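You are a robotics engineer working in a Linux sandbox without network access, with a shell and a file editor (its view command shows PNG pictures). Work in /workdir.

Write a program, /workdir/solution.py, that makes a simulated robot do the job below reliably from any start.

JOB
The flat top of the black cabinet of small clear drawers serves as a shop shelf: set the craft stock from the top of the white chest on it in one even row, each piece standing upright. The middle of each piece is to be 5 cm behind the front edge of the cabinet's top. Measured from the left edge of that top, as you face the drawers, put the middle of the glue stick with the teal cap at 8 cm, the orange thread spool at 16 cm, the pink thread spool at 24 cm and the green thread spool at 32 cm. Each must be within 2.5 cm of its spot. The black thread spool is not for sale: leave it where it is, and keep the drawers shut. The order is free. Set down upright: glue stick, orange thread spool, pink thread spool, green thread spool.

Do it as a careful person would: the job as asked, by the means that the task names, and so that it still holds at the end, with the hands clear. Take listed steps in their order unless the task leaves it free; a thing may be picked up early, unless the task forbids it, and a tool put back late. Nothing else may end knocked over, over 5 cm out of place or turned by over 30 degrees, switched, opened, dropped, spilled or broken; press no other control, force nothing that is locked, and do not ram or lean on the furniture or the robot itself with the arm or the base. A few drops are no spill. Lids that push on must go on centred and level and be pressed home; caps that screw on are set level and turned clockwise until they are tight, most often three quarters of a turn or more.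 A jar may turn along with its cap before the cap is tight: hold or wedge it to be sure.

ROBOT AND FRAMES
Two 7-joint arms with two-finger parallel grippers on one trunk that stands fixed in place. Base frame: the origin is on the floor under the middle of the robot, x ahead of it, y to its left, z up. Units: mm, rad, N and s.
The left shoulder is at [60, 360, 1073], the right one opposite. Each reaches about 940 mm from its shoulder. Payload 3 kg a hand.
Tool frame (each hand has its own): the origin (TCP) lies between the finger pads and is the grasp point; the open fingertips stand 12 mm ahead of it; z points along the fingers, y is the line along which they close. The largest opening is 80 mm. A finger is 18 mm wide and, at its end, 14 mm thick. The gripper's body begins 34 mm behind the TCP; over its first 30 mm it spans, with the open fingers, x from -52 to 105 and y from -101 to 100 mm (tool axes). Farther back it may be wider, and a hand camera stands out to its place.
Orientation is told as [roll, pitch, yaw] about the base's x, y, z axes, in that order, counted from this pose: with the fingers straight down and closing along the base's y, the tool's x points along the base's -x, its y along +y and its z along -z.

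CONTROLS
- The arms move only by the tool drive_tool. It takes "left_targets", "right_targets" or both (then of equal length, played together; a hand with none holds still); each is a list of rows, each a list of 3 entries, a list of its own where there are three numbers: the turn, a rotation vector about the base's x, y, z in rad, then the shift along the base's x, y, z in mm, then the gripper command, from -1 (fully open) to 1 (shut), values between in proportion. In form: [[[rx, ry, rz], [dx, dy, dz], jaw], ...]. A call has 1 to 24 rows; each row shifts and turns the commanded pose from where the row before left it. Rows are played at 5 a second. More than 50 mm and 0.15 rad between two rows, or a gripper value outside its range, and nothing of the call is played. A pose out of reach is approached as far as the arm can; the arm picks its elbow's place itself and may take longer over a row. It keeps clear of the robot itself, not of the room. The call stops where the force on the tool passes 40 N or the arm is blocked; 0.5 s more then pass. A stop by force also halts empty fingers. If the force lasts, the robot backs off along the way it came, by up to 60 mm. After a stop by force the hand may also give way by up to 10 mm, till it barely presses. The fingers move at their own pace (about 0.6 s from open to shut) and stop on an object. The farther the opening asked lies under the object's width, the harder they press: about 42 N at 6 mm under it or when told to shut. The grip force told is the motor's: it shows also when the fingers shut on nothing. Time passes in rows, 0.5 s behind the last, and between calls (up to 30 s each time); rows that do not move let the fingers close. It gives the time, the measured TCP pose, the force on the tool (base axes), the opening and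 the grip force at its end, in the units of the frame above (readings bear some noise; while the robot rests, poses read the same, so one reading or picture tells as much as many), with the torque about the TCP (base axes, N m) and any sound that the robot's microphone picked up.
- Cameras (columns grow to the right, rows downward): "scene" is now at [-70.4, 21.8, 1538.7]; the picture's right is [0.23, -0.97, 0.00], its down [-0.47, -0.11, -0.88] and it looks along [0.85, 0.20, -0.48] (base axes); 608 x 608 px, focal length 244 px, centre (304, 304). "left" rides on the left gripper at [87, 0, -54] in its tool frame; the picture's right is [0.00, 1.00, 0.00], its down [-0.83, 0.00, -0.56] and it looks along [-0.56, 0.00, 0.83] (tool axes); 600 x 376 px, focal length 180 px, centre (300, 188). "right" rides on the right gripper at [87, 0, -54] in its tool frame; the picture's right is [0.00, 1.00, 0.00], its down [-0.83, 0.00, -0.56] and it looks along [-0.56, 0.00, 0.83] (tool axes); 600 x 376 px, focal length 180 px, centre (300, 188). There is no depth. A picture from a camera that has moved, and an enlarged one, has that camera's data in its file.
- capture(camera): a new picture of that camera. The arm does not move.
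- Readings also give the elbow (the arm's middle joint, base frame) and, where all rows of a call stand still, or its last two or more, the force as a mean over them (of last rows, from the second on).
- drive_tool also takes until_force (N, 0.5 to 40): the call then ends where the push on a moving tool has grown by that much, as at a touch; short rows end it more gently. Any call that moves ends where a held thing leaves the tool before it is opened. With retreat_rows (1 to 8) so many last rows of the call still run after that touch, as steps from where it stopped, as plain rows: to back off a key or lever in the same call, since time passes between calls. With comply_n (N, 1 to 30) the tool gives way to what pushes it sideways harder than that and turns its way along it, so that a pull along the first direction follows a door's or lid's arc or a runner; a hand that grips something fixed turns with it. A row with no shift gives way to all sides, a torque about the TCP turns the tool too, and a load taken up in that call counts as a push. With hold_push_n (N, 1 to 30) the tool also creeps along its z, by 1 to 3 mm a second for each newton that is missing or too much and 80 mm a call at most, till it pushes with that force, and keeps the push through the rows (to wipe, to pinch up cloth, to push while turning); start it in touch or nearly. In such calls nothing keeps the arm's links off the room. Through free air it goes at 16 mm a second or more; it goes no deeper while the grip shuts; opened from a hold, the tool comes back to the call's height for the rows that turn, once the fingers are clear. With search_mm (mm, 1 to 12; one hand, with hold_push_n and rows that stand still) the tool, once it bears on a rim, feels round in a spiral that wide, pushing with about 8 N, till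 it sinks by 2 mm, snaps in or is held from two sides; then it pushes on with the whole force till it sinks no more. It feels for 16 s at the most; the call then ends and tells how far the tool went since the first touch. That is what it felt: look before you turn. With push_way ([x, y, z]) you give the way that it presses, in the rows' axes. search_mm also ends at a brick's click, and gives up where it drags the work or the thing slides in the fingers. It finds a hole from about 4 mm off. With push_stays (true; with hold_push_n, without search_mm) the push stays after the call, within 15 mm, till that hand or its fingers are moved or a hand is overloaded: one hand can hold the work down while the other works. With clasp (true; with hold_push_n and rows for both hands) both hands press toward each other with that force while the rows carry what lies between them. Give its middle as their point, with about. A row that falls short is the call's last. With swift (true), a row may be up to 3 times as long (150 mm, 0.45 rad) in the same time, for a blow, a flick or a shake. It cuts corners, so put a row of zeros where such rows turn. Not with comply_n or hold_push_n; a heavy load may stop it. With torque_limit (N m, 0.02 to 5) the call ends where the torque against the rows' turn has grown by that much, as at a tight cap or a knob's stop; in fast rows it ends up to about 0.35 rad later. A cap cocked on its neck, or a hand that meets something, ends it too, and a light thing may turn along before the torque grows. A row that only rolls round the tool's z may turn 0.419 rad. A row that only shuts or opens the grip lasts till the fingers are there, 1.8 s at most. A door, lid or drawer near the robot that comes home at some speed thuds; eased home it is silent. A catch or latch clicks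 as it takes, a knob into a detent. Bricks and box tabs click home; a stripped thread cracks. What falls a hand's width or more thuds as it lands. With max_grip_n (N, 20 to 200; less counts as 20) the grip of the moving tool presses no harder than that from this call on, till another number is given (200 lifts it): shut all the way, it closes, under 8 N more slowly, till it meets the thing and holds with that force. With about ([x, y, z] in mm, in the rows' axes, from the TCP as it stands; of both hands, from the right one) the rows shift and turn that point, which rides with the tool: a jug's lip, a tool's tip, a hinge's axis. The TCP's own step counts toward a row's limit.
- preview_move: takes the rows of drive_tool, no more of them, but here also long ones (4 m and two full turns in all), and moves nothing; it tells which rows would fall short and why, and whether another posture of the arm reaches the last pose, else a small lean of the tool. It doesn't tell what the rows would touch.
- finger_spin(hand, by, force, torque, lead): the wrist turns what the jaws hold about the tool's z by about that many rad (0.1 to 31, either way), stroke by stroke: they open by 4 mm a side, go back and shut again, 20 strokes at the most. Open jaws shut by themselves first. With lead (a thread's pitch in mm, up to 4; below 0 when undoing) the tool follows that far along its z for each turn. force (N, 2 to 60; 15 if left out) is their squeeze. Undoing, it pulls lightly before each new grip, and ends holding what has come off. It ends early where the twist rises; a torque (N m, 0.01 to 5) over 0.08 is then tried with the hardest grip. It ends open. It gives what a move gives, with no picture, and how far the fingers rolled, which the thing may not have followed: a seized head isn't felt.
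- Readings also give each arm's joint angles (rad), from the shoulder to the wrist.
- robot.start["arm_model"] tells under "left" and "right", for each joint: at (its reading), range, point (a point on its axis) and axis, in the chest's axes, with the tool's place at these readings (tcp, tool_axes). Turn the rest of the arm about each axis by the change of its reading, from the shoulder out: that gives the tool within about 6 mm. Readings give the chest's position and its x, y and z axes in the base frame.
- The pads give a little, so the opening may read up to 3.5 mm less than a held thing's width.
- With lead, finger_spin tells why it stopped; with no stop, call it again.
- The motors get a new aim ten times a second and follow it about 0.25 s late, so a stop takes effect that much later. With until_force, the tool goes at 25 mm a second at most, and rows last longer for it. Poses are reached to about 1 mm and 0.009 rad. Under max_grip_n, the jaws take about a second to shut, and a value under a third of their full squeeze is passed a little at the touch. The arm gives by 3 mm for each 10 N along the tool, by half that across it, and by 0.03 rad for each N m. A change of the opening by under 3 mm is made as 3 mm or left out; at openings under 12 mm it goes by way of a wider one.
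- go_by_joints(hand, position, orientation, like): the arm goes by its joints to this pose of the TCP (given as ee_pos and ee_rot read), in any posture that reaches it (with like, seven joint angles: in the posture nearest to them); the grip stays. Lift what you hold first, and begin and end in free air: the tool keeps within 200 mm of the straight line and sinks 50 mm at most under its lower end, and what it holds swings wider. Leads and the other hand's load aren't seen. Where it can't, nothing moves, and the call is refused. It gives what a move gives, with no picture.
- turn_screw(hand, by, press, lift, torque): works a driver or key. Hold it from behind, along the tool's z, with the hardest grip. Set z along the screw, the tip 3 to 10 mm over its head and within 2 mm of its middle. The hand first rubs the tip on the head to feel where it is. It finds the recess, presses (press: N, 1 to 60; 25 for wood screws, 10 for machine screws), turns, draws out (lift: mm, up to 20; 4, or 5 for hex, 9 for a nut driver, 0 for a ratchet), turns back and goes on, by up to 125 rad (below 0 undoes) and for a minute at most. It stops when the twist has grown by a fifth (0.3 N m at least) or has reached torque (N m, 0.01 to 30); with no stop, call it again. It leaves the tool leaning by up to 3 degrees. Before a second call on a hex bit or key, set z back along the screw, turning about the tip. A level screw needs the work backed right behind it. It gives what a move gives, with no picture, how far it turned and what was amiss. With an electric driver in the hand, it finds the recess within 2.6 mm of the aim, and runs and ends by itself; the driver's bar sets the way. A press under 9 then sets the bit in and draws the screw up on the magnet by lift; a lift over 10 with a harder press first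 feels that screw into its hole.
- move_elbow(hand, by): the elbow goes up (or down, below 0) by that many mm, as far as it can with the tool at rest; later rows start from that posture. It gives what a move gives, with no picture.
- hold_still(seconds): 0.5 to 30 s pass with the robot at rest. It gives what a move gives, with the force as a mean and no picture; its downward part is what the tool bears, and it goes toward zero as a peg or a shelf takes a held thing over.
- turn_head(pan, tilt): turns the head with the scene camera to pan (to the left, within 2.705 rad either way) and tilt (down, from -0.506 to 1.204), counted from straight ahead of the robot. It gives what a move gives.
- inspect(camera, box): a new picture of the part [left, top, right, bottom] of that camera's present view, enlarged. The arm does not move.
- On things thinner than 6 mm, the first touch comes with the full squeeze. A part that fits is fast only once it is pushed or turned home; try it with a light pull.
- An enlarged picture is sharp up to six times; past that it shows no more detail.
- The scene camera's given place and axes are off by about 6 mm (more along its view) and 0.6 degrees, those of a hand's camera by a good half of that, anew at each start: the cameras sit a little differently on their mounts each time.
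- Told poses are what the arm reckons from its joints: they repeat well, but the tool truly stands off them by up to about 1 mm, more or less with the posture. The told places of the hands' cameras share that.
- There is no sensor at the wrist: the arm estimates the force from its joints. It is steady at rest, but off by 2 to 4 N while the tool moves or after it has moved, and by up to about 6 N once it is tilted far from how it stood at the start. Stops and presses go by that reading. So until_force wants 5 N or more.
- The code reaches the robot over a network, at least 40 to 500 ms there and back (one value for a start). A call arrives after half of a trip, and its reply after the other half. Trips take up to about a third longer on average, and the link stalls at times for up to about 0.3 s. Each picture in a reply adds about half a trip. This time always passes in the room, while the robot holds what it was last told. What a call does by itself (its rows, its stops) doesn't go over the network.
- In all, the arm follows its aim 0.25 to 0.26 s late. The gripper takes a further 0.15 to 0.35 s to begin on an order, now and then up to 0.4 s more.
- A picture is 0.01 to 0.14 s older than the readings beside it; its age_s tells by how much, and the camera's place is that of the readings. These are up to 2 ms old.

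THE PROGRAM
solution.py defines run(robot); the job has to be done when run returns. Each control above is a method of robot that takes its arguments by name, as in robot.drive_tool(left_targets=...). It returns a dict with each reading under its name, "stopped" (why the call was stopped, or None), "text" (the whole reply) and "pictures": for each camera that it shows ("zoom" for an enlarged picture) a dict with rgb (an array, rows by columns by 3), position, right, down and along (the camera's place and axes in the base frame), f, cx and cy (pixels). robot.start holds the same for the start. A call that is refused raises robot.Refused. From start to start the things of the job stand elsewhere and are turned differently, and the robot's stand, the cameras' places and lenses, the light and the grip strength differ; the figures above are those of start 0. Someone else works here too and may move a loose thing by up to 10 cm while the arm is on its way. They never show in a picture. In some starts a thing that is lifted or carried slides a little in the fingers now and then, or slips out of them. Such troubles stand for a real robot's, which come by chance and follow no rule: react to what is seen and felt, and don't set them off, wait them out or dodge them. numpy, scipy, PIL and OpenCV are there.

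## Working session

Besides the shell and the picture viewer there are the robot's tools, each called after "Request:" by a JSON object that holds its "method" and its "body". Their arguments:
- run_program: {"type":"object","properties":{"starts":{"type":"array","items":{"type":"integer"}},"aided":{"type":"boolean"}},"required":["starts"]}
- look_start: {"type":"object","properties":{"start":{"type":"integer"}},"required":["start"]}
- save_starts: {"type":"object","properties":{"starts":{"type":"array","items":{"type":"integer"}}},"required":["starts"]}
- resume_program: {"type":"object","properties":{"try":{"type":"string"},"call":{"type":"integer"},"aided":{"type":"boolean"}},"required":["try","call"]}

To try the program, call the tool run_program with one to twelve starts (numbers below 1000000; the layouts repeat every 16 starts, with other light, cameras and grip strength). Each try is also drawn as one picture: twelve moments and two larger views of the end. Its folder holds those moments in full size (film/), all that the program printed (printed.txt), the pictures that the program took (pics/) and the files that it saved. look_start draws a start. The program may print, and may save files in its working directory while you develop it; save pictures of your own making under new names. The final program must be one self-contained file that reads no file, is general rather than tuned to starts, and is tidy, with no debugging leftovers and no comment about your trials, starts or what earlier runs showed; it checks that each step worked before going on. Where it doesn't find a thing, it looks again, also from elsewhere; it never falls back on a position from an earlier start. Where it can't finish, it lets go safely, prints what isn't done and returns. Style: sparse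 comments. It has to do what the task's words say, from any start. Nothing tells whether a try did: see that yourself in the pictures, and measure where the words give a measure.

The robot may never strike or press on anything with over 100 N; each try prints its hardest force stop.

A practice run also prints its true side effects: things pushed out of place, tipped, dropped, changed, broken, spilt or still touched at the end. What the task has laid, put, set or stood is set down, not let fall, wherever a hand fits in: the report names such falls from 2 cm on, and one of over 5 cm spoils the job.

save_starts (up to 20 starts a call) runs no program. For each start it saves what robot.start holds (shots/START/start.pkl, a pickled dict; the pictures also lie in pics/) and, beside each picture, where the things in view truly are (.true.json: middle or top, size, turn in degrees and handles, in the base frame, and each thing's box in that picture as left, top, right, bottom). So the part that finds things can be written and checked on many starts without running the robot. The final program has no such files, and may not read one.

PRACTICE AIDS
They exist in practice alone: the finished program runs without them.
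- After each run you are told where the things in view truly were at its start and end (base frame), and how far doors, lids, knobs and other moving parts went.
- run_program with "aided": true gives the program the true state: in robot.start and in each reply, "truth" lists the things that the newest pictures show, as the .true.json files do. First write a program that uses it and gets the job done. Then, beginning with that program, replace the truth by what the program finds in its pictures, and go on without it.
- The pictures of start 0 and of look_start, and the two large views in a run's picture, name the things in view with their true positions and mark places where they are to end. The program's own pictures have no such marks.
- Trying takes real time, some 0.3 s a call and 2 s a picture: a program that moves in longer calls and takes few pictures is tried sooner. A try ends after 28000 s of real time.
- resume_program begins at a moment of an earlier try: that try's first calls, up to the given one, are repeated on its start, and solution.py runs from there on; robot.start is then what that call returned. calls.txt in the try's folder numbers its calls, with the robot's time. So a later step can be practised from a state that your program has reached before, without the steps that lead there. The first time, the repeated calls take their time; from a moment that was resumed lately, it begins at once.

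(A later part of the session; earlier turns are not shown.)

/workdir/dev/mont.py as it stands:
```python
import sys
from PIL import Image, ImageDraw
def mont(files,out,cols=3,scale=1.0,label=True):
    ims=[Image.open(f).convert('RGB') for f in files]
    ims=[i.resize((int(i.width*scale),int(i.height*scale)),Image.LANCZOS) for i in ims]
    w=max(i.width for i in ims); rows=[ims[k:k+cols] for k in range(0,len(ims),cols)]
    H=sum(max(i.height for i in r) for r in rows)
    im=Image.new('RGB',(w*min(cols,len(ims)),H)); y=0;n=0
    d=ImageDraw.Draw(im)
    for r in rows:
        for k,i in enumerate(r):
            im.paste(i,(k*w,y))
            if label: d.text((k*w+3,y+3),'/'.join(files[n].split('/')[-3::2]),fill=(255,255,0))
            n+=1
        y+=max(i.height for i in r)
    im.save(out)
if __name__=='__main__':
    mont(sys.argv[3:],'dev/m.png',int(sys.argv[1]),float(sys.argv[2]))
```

View /workdir/dev/m.png

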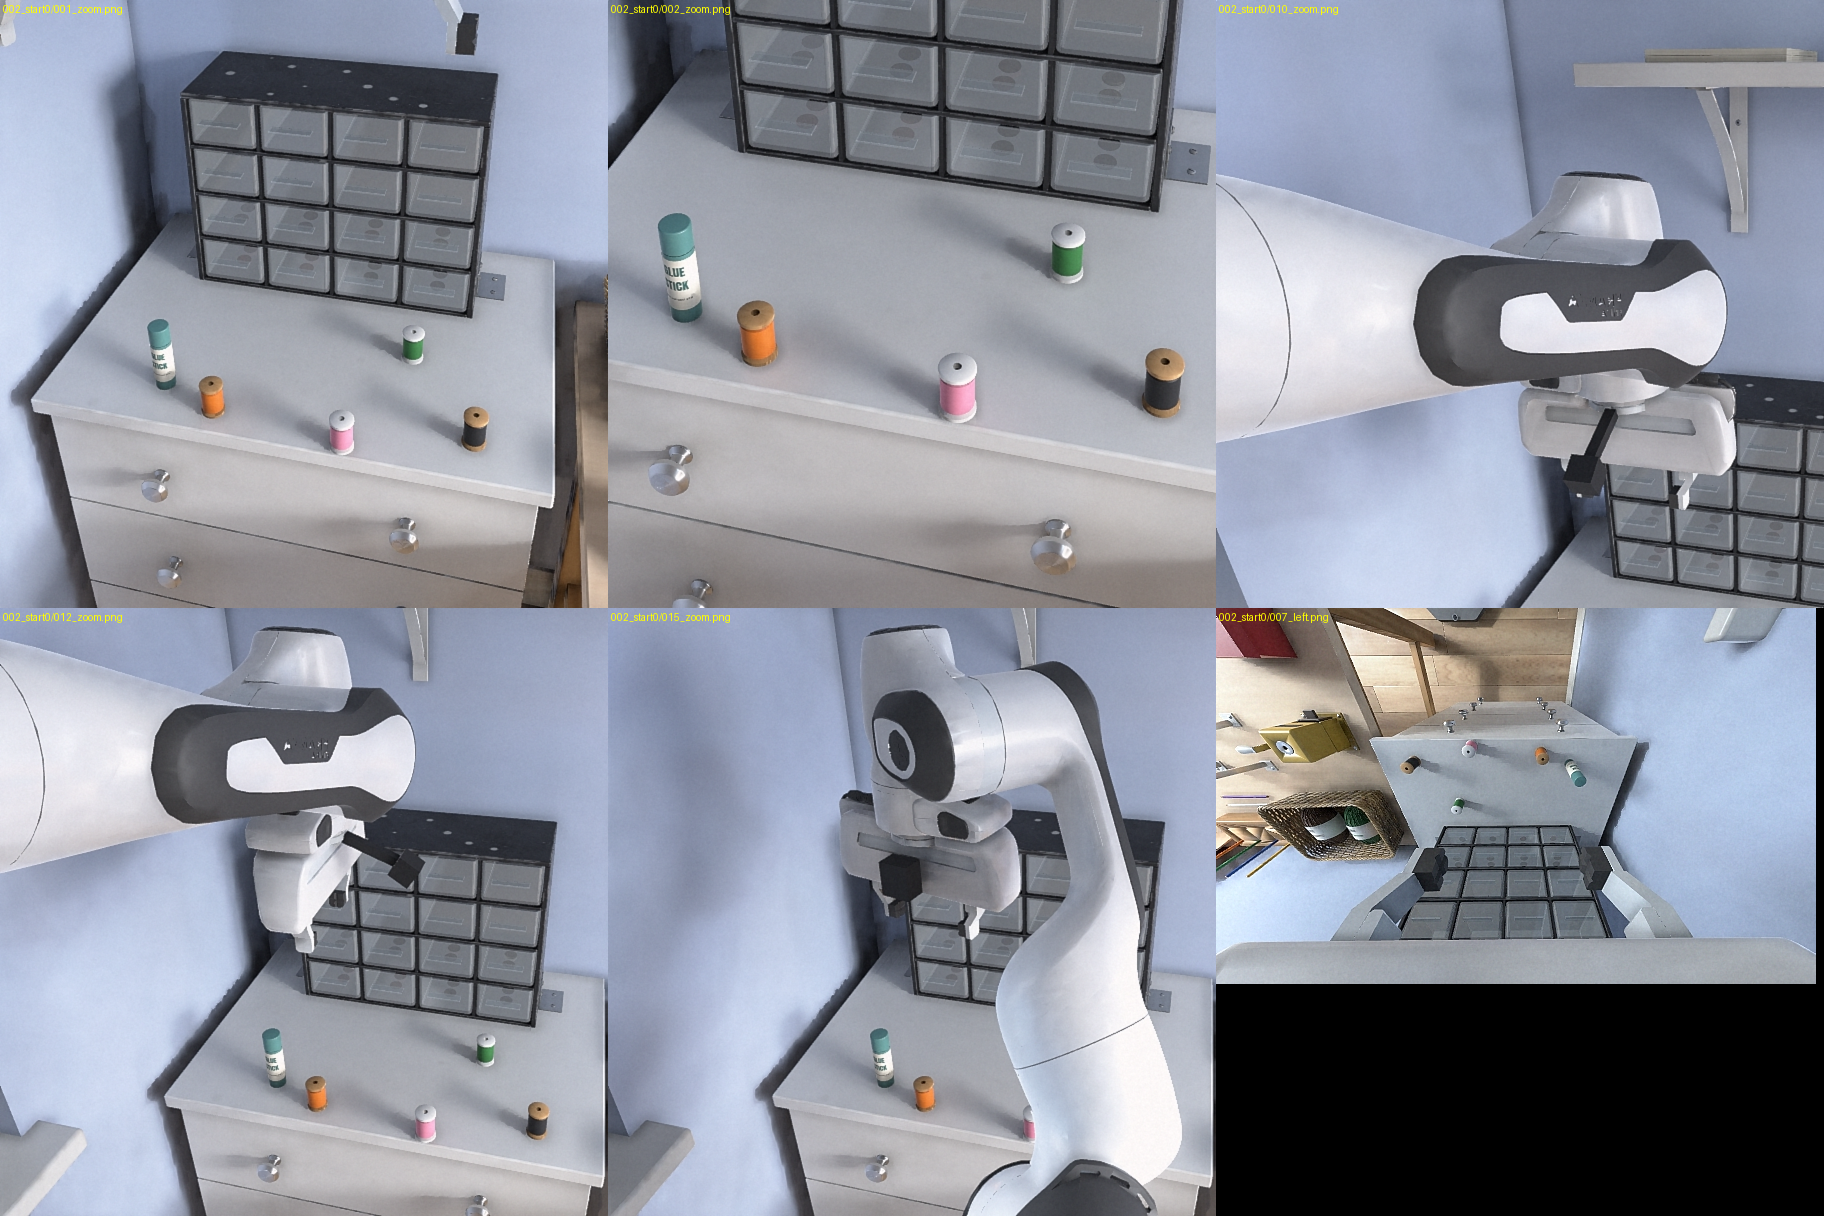

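```bash
cd /workdir; R=runs/002_start0/pics; cat $R/016_left.json; echo; cat $R/007_left.json; python3 - <<'EOF'
from PIL import Image
R='runs/002_start0/pics/'
a=Image.open(R+'015_zoom.png').crop((200,0,520,360)).resize((800,900),Image.LANCZOS)
b=Image.open(R+'012_zoom.png').crop((140,0,460,360)).resize((800,900),Image.LANCZOS)
im=Image.new('RGB',(1600,1276)); im.paste(a,(0,0)); im.paste(b,(800,0)); im.paste(Image.open(R+'016_left.png'),(0,900)); im.save('dev/m.png')
EOF
```

```text
{"position": [605.5, 253.7, 1231.6], "right": [-0.2476, -0.9688, 0.0047], "down": [-0.8002, 0.2072, 0.563], "along": [-0.5464, 0.1356, -0.8265], "f": 180.5, "cx": 300.0, "cy": 188.0, "age_s": 0.041}
{"position": [435.3, 274.4, 1231.5], "right": [0.001, 1.0, -0.0007], "down": [0.8269, -0.0004, 0.5623], "along": [0.5623, -0.0011, -0.8269], "f": 180.5, "cx": 300.0, "cy": 188.0, "age_s": 0.022}
```

View /workdir/dev/m.png

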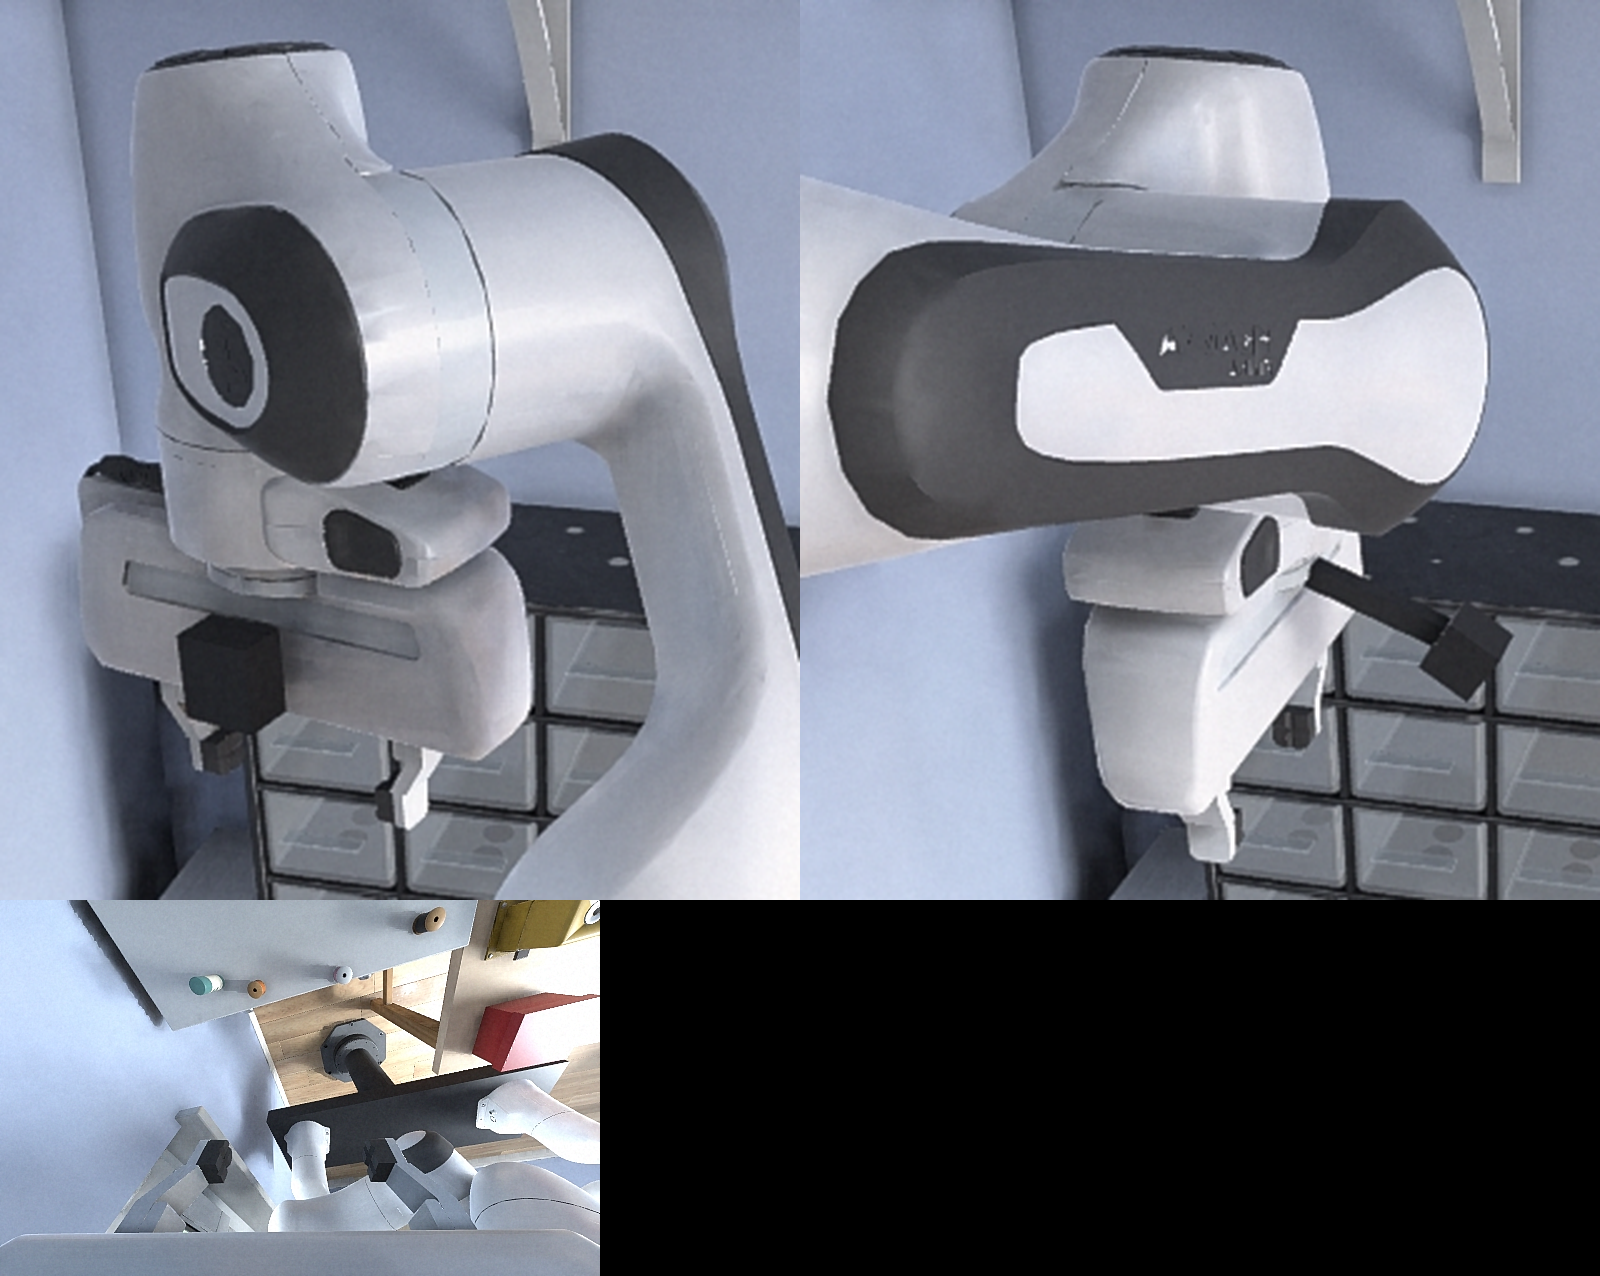

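```bash
cd /workdir; cat > dev/base.py <<'EOF'
import numpy as np, pickle
from scipy.spatial.transform import Rotation as Rot
R0 = np.diag([-1.0, 1.0, -1.0])
def tool(tilt, yaw):
    t, y = np.radians(tilt), np.radians(yaw)
    h = np.array([np.cos(y), np.sin(y), 0]); u = np.array([0, 0, 1.0])
    z = np.sin(t)*h - np.cos(t)*u; x = np.cos(t)*h + np.sin(t)*u
    return np.column_stack([x, np.cross(z, x), z])
def pose(r, hand='left'):
    return np.array(r[hand+'_ee_pos']), Rot.from_euler('xyz', r[hand+'_ee_rot']).as_matrix() @ R0
def rows(p0, Ra, p1, Rb, jaw, step=30, turn=0.1):
    rv = Rot.from_matrix(Rb @ Ra.T).as_rotvec(); d = np.array(p1)-p0
    n = max(1, int(np.ceil(max(np.linalg.norm(d)/step, np.linalg.norm(rv)/turn))))
    return [[list(rv/n), list(d/n), jaw]]*n
EOF
cat dev/base.py > solution.py; cat >> solution.py <<'EOF'
def run(robot):
    log=[]
    S={'r':robot.start}
    def go(p,R,chunk=3,jaw=-1):
        p0,Ra=pose(S['r'])
        rs=rows(p0,Ra,p,R,jaw)
        for i in range(0,len(rs),chunk):
            r=robot.drive_tool(left_targets=rs[i:i+chunk]); 
            log.append(dict(q0=S['r']['left_joint angles'],rows=rs[i:i+chunk],q1=r['left_joint angles'],t=r['clock'],p=r['left_ee_pos'],rot=r['left_ee_rot'],el=r['left_elbow']))
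            S['r']=r
            if r['stopped'] or 'out of reach' in r['text']: print('!!',r['stopped'],[l for l in r['text'].split('\n') if 'reach' in l]); break
        print(np.round(p), r['left_joint angles'], r['left_elbow'], r['left_ee_pos'],r['left_contact_force'])
    S['r']=robot.drive_tool(right_targets=[[[0,0,0],[0,-40,-10],-1]]*8)
    go([560,260,1200],tool(0,180+1)@np.eye(3))
    go([560,260,1200],tool(0,90))
    go([560,260,1200],tool(0,0))
    go([680,230,1150],tool(35,0))
    robot.capture(camera='left')
    home=([680,230,1150],tool(35,0))
    for p,t,y in (([590,180,960],35,-15),([620,360,980],60,60),([620,100,960],50,-70),([700,330,960],35,70),([600,360,980],60,0)):
        go(p,tool(t,y)); robot.capture(camera='left'); robot.capture(camera='scene')
        go(*home)
    for p,t,y in (([870,130,1200],45,-15),([878,370,1220],60,0),([878,290,1200],50,25)):
        go([760,p[1],1220],tool(t,y)); go(p,tool(t,y)); robot.capture(camera='left'); robot.capture(camera='scene')
        go([760,p[1],1220],tool(t,y))
    go(*home)
    pickle.dump(log,open('log.pkl','wb'))
EOF
```

```text
(no output)
```

Request:
{"method": "run_program", "body": {"starts": [0]}}

```text
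start 0: the program ran to its end; ended at 122 s after 97 calls; force stops 0; side effects: none; picture: runs/003_start0/film.png
truly, at the start (base frame, mm): glue stick middle [621.0, 410.0, 861.0], turned -90.0 degrees; button cabinet top top [908.0, 250.0, 1120.0], turned -90.0 degrees; thread spool middle [591.0, 336.0, 841.0], turned -107.0 degrees; thread spool middle [573.0, 175.0, 841.0], turned 176.0 degrees; thread spool middle [734.0, 119.0, 841.0], turned -27.0 degrees
truly, at the end (base frame, mm): glue stick middle [621.0, 410.0, 861.0], turned -90.0 degrees; button cabinet top top [908.0, 250.0, 1120.0], turned -90.0 degrees; thread spool middle [591.0, 336.0, 841.0], turned -107.0 degrees; thread spool middle [573.0, 175.0, 841.0], turned 176.0 degrees; thread spool middle [734.0, 119.0, 841.0], turned -27.0 degrees; top third button cabinet drawer middle [903.0, 201.0, 1068.0], slid to 0.0 (shut 0.0, open 125.0); top second button cabinet drawer middle [903.0, 298.0, 1068.0], slid to 0.0 (shut 0.0, open 125.0); top right button cabinet drawer middle [903.0, 104.0, 1068.0], slid to 0.0 (shut 0.0, open 125.0); second third button cabinet drawer middle [903.0, 201.0, 995.0], slid to 0.0 (shut 0.0, open 125.0); second second button cabinet drawer middle [903.0, 298.0, 995.0], slid to 0.0 (shut 0.0, open 125.0); top left button cabinet drawer middle [903.0, 395.0, 1068.0], slid to 0.0 (shut 0.0, open 125.0); second right button cabinet drawer middle [903.0, 104.0, 995.0], slid to 0.0 (shut 0.0, open 125.0); glue stick cap middle [621.0, 410.0, 900.0], turned -90.0 degrees; second left button cabinet drawer middle [903.0, 395.0, 995.0], slid to 0.0 (shut 0.0, open 125.0); third third button cabinet drawer middle [903.0, 201.0, 922.0], slid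 to 0.0 (shut 0.0, open 125.0); third second button cabinet drawer middle [903.0, 298.0, 922.0], slid to 0.0 (shut 0.0, open 125.0)
truly, parts that move: top second button cabinet drawer slides from 0 (shut) to 125 (open) mm: 0 at the start, 0 to 0 on the way, 0 at the end; top left button cabinet drawer slides from 0 (shut) to 125 (open) mm: 0 at the start, 0 to 0 on the way, 0 at the end; top third button cabinet drawer slides from 0 (shut) to 125 (open) mm: 0 at the start, 0 to 0 on the way, 0 at the end; second second button cabinet drawer slides from 0 (shut) to 125 (open) mm: 0 at the start, 0 to 0 on the way, 0 at the end; top right button cabinet drawer slides from 0 (shut) to 125 (open) mm: 0 at the start, 0 to 0 on the way, 0 at the end; second third button cabinet drawer slides from 0 (shut) to 125 (open) mm: 0 at the start, 0 to 0 on the way, 0 at the end; second left button cabinet drawer slides from 0 (shut) to 125 (open) mm: 0 at the start, 0 to 0 on the way, 0 at the end; second right button cabinet drawer slides from 0 (shut) to 125 (open) mm: 0 at the start, 0 to 0 on the way, 0 at the end
1.5, 0.6, -0.9]
[620 360 980] [0.073, 0.148, 0.155, 2.286, -1.436, 1.012, -0.822] [185.9, 337.8, 1373.0] [621.1, 359.8, 981.7] [-1.0, 0.9, 2.4]
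[ 680  230 1150] [0.108, -0.033, 0.105, 2.122, -0.269, 0.475, -2.73] [130.0, 344.1, 1392.0] [679.9, 230.5, 1148.3] [-2.0, 1.1, -0.1]
!! stopped in row 1 (left hand): the arm was blocked; the commanded pose is now the measured one []
[620 100 960] [2.14, -1.098, -1.84, 2.229, -1.026, 0.229, -3.48] [284.1, 563.1, 1197.1] [620.1, 102.1, 966.0] [-2.0, 1.4, 0.4]
[ 680  230 1150] [1.721, -0.3, -1.429, 2.082, -0.777, 0.611, -2.4] [153.0, 428.9, 1378.0] [679.3, 230.8, 1150.6] [-2.6, 1.5, -0.1]
[700 330 960] [2.539, -0.572, -2.231, 1.864, -1.196, 1.197, -1.056] [273.0, 426.9, 1311.2] [701.1, 328.6, 959.8] [-0.5, -1.0, -1.5]
[ 680  230 1150] [1.777, -0.405, -1.445, 2.065, -0.92, 0.682, -2.311] [164.0, 456.0, 1367.0] [680.0, 230.7, 1149.6] [-1.4, 0.8, 0.4]
[600 360 980] [1.504, -0.62, -1.604, 2.461, -2.648, 0.468, -1.038] [130.2, 551.0, 1328.7] [599.9, 359.3, 979.7] [-0.8, 1.8, 1.7]
[ 680  230 1150] [1.758, -0.365, -1.44, 2.072, -0.864, 0.651, -2.347] [158.7, 446.2, 1371.9] [679.4, 229.2, 1150.3] [-1.3, 1.1, 0.9]
[ 760  130 1220] [2.372, -0.531, -1.834, 1.686, -0.974, 0.642, -2.505] [244.0, 427.0, 1335.0] [759.5, 130.9, 1219.0] [-2.0, 1.0, -0.5]
[ 870  130 1200] [2.768, -0.866, -2.033, 1.157, -1.073, 0.791, -2.679] [333.0, 388.0, 1249.9] [870.6, 129.4, 1199.8] [-1.1, 2.1, 0.1]
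[ 760  130 1220] [2.361, -0.538, -1.824, 1.688, -0.979, 0.632, -2.505] [244.0, 429.0, 1334.0] [760.1, 130.6, 1220.5] [-2.0, 0.7, 1.1]
[ 760  370 1220] [1.855, -0.319, -1.866, 1.93, -1.147, 0.143, -2.283] [170.0, 455.0, 1364.9] [759.3, 369.5, 1220.2] [-0.7, 0.3, 1.2]
[ 878  370 1220] [2.344, -0.716, -2.107, 1.421, -1.237, 0.386, -2.421] [277.9, 481.9, 1284.0] [879.0, 369.6, 1219.9] [-1.0, 1.5, 0.3]
[ 760  370 1220] [1.869, -0.305, -1.89, 1.93, -1.155, 0.124, -2.258] [170.0, 450.9, 1366.9] [759.2, 370.4, 1219.9] [-0.3, 1.8, -0.8]
[ 760  290 1220] [2.234, -0.272, -1.958, 1.773, -1.129, 0.784, -1.876] [191.0, 404.0, 1368.9] [760.7, 290.6, 1219.1] [-1.4, 1.5, 1.2]
[ 878  290 1200] [2.67, -0.724, -2.161, 1.237, -1.367, 0.984, -1.981] [307.8, 410.0, 1279.1] [877.6, 289.4, 1201.2] [-1.4, 1.9, 0.5]
[ 760  290 1220] [2.248, -0.262, -1.977, 1.777, -1.131, 0.768, -1.869] [189.9, 400.9, 1370.0] [760.5, 290.2, 1219.5] [-0.1, 0.3, -2.0]
[ 680  230 1150] [1.712, -0.265, -1.433, 2.087, -0.74, 0.585, -2.423] [150.9, 419.8, 1381.0] [680.2, 229.5, 1149.2] [-2.5, 1.8, 0.6]
```

```bash
cd /workdir; R=runs/003_start0; head -12 $R/printed.txt; ls $R $R/pics | grep -v json | tr '\n' ' '; python3 dev/mont.py 4 0.75 $(ls $R/pics/*_scene.png | tail -n +2) $(ls $R/pics/*_left.png | tail -n +2|head -8)
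```

```text
[ 560  260 1200] [-0.052, -0.173, 0.232, 1.925, 0.037, 1.386, 0.187] [85.9, 342.1, 1398.0] [558.9, 259.2, 1201.2] [-1.4, 2.3, -1.2]
[ 560  260 1200] [0.065, -0.166, 0.12, 1.929, 0.021, 1.379, -1.391] [87.9, 347.9, 1398.0] [560.3, 260.8, 1198.6] [-1.6, 0.0, -0.2]
[ 560  260 1200] [0.175, -0.164, 0.021, 1.925, 0.003, 1.379, -2.944] [89.0, 353.1, 1397.7] [560.9, 259.9, 1200.0] [-0.7, 0.7, -0.8]
[ 680  230 1150] [0.157, -0.038, 0.056, 2.124, -0.271, 0.475, -2.726] [128.8, 343.8, 1391.8] [679.1, 229.7, 1150.6] [-3.2, 0.9, 0.7]
[590 180 960] [0.298, 0.119, -0.113, 2.459, -0.901, -0.07, -2.295] [176.0, 334.1, 1377.0] [591.2, 180.2, 960.6] [-0.9, 2.4, 1.1]
[ 680  230 1150] [0.112, -0.037, 0.101, 2.122, -0.264, 0.475, -2.733] [129.0, 344.0, 1392.0] [679.4, 229.6, 1149.8] [-1.5, 0.6, -0.9]
[620 360 980] [0.073, 0.148, 0.155, 2.286, -1.436, 1.012, -0.822] [185.9, 337.8, 1373.0] [621.1, 359.8, 981.7] [-1.0, 0.9, 2.4]
[ 680  230 1150] [0.108, -0.033, 0.105, 2.122, -0.269, 0.475, -2.73] [130.0, 344.1, 1392.0] [679.9, 230.5, 1148.3] [-2.0, 1.1, -0.1]
!! stopped in row 1 (left hand): the arm was blocked; the commanded pose is now the measured one []
[620 100 960] [2.14, -1.098, -1.84, 2.229, -1.026, 0.229, -3.48] [284.1, 563.1, 1197.1] [620.1, 102.1, 966.0] [-2.0, 1.4, 0.4]
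[ 680  230 1150] [1.721, -0.3, -1.429, 2.082, -0.777, 0.611, -2.4] [153.0, 428.9, 1378.0] [679.3, 230.8, 1150.6] [-2.6, 1.5, -0.1]
[700 330 960] [2.539, -0.572, -2.231, 1.864, -1.196, 1.197, -1.056] [273.0, 426.9, 1311.2] [701.1, 328.6, 959.8] [-0.5, -1.0, -1.5]
runs/003_start0: calls.txt film film.png log.pkl pics printed.txt solution.py  runs/003_start0/pics: 000_left.png 000_right.png 000_scene.png 024_left.png 029_left.png 030_scene.png 039_left.png 040_scene.png 052_left.png 053_scene.png 066_left.png 067_scene.png 078_left.png 079_scene.png 088_left.png 089_scene.png 098_left.png 099_scene.png 107_left.png 108_scene.png 
```

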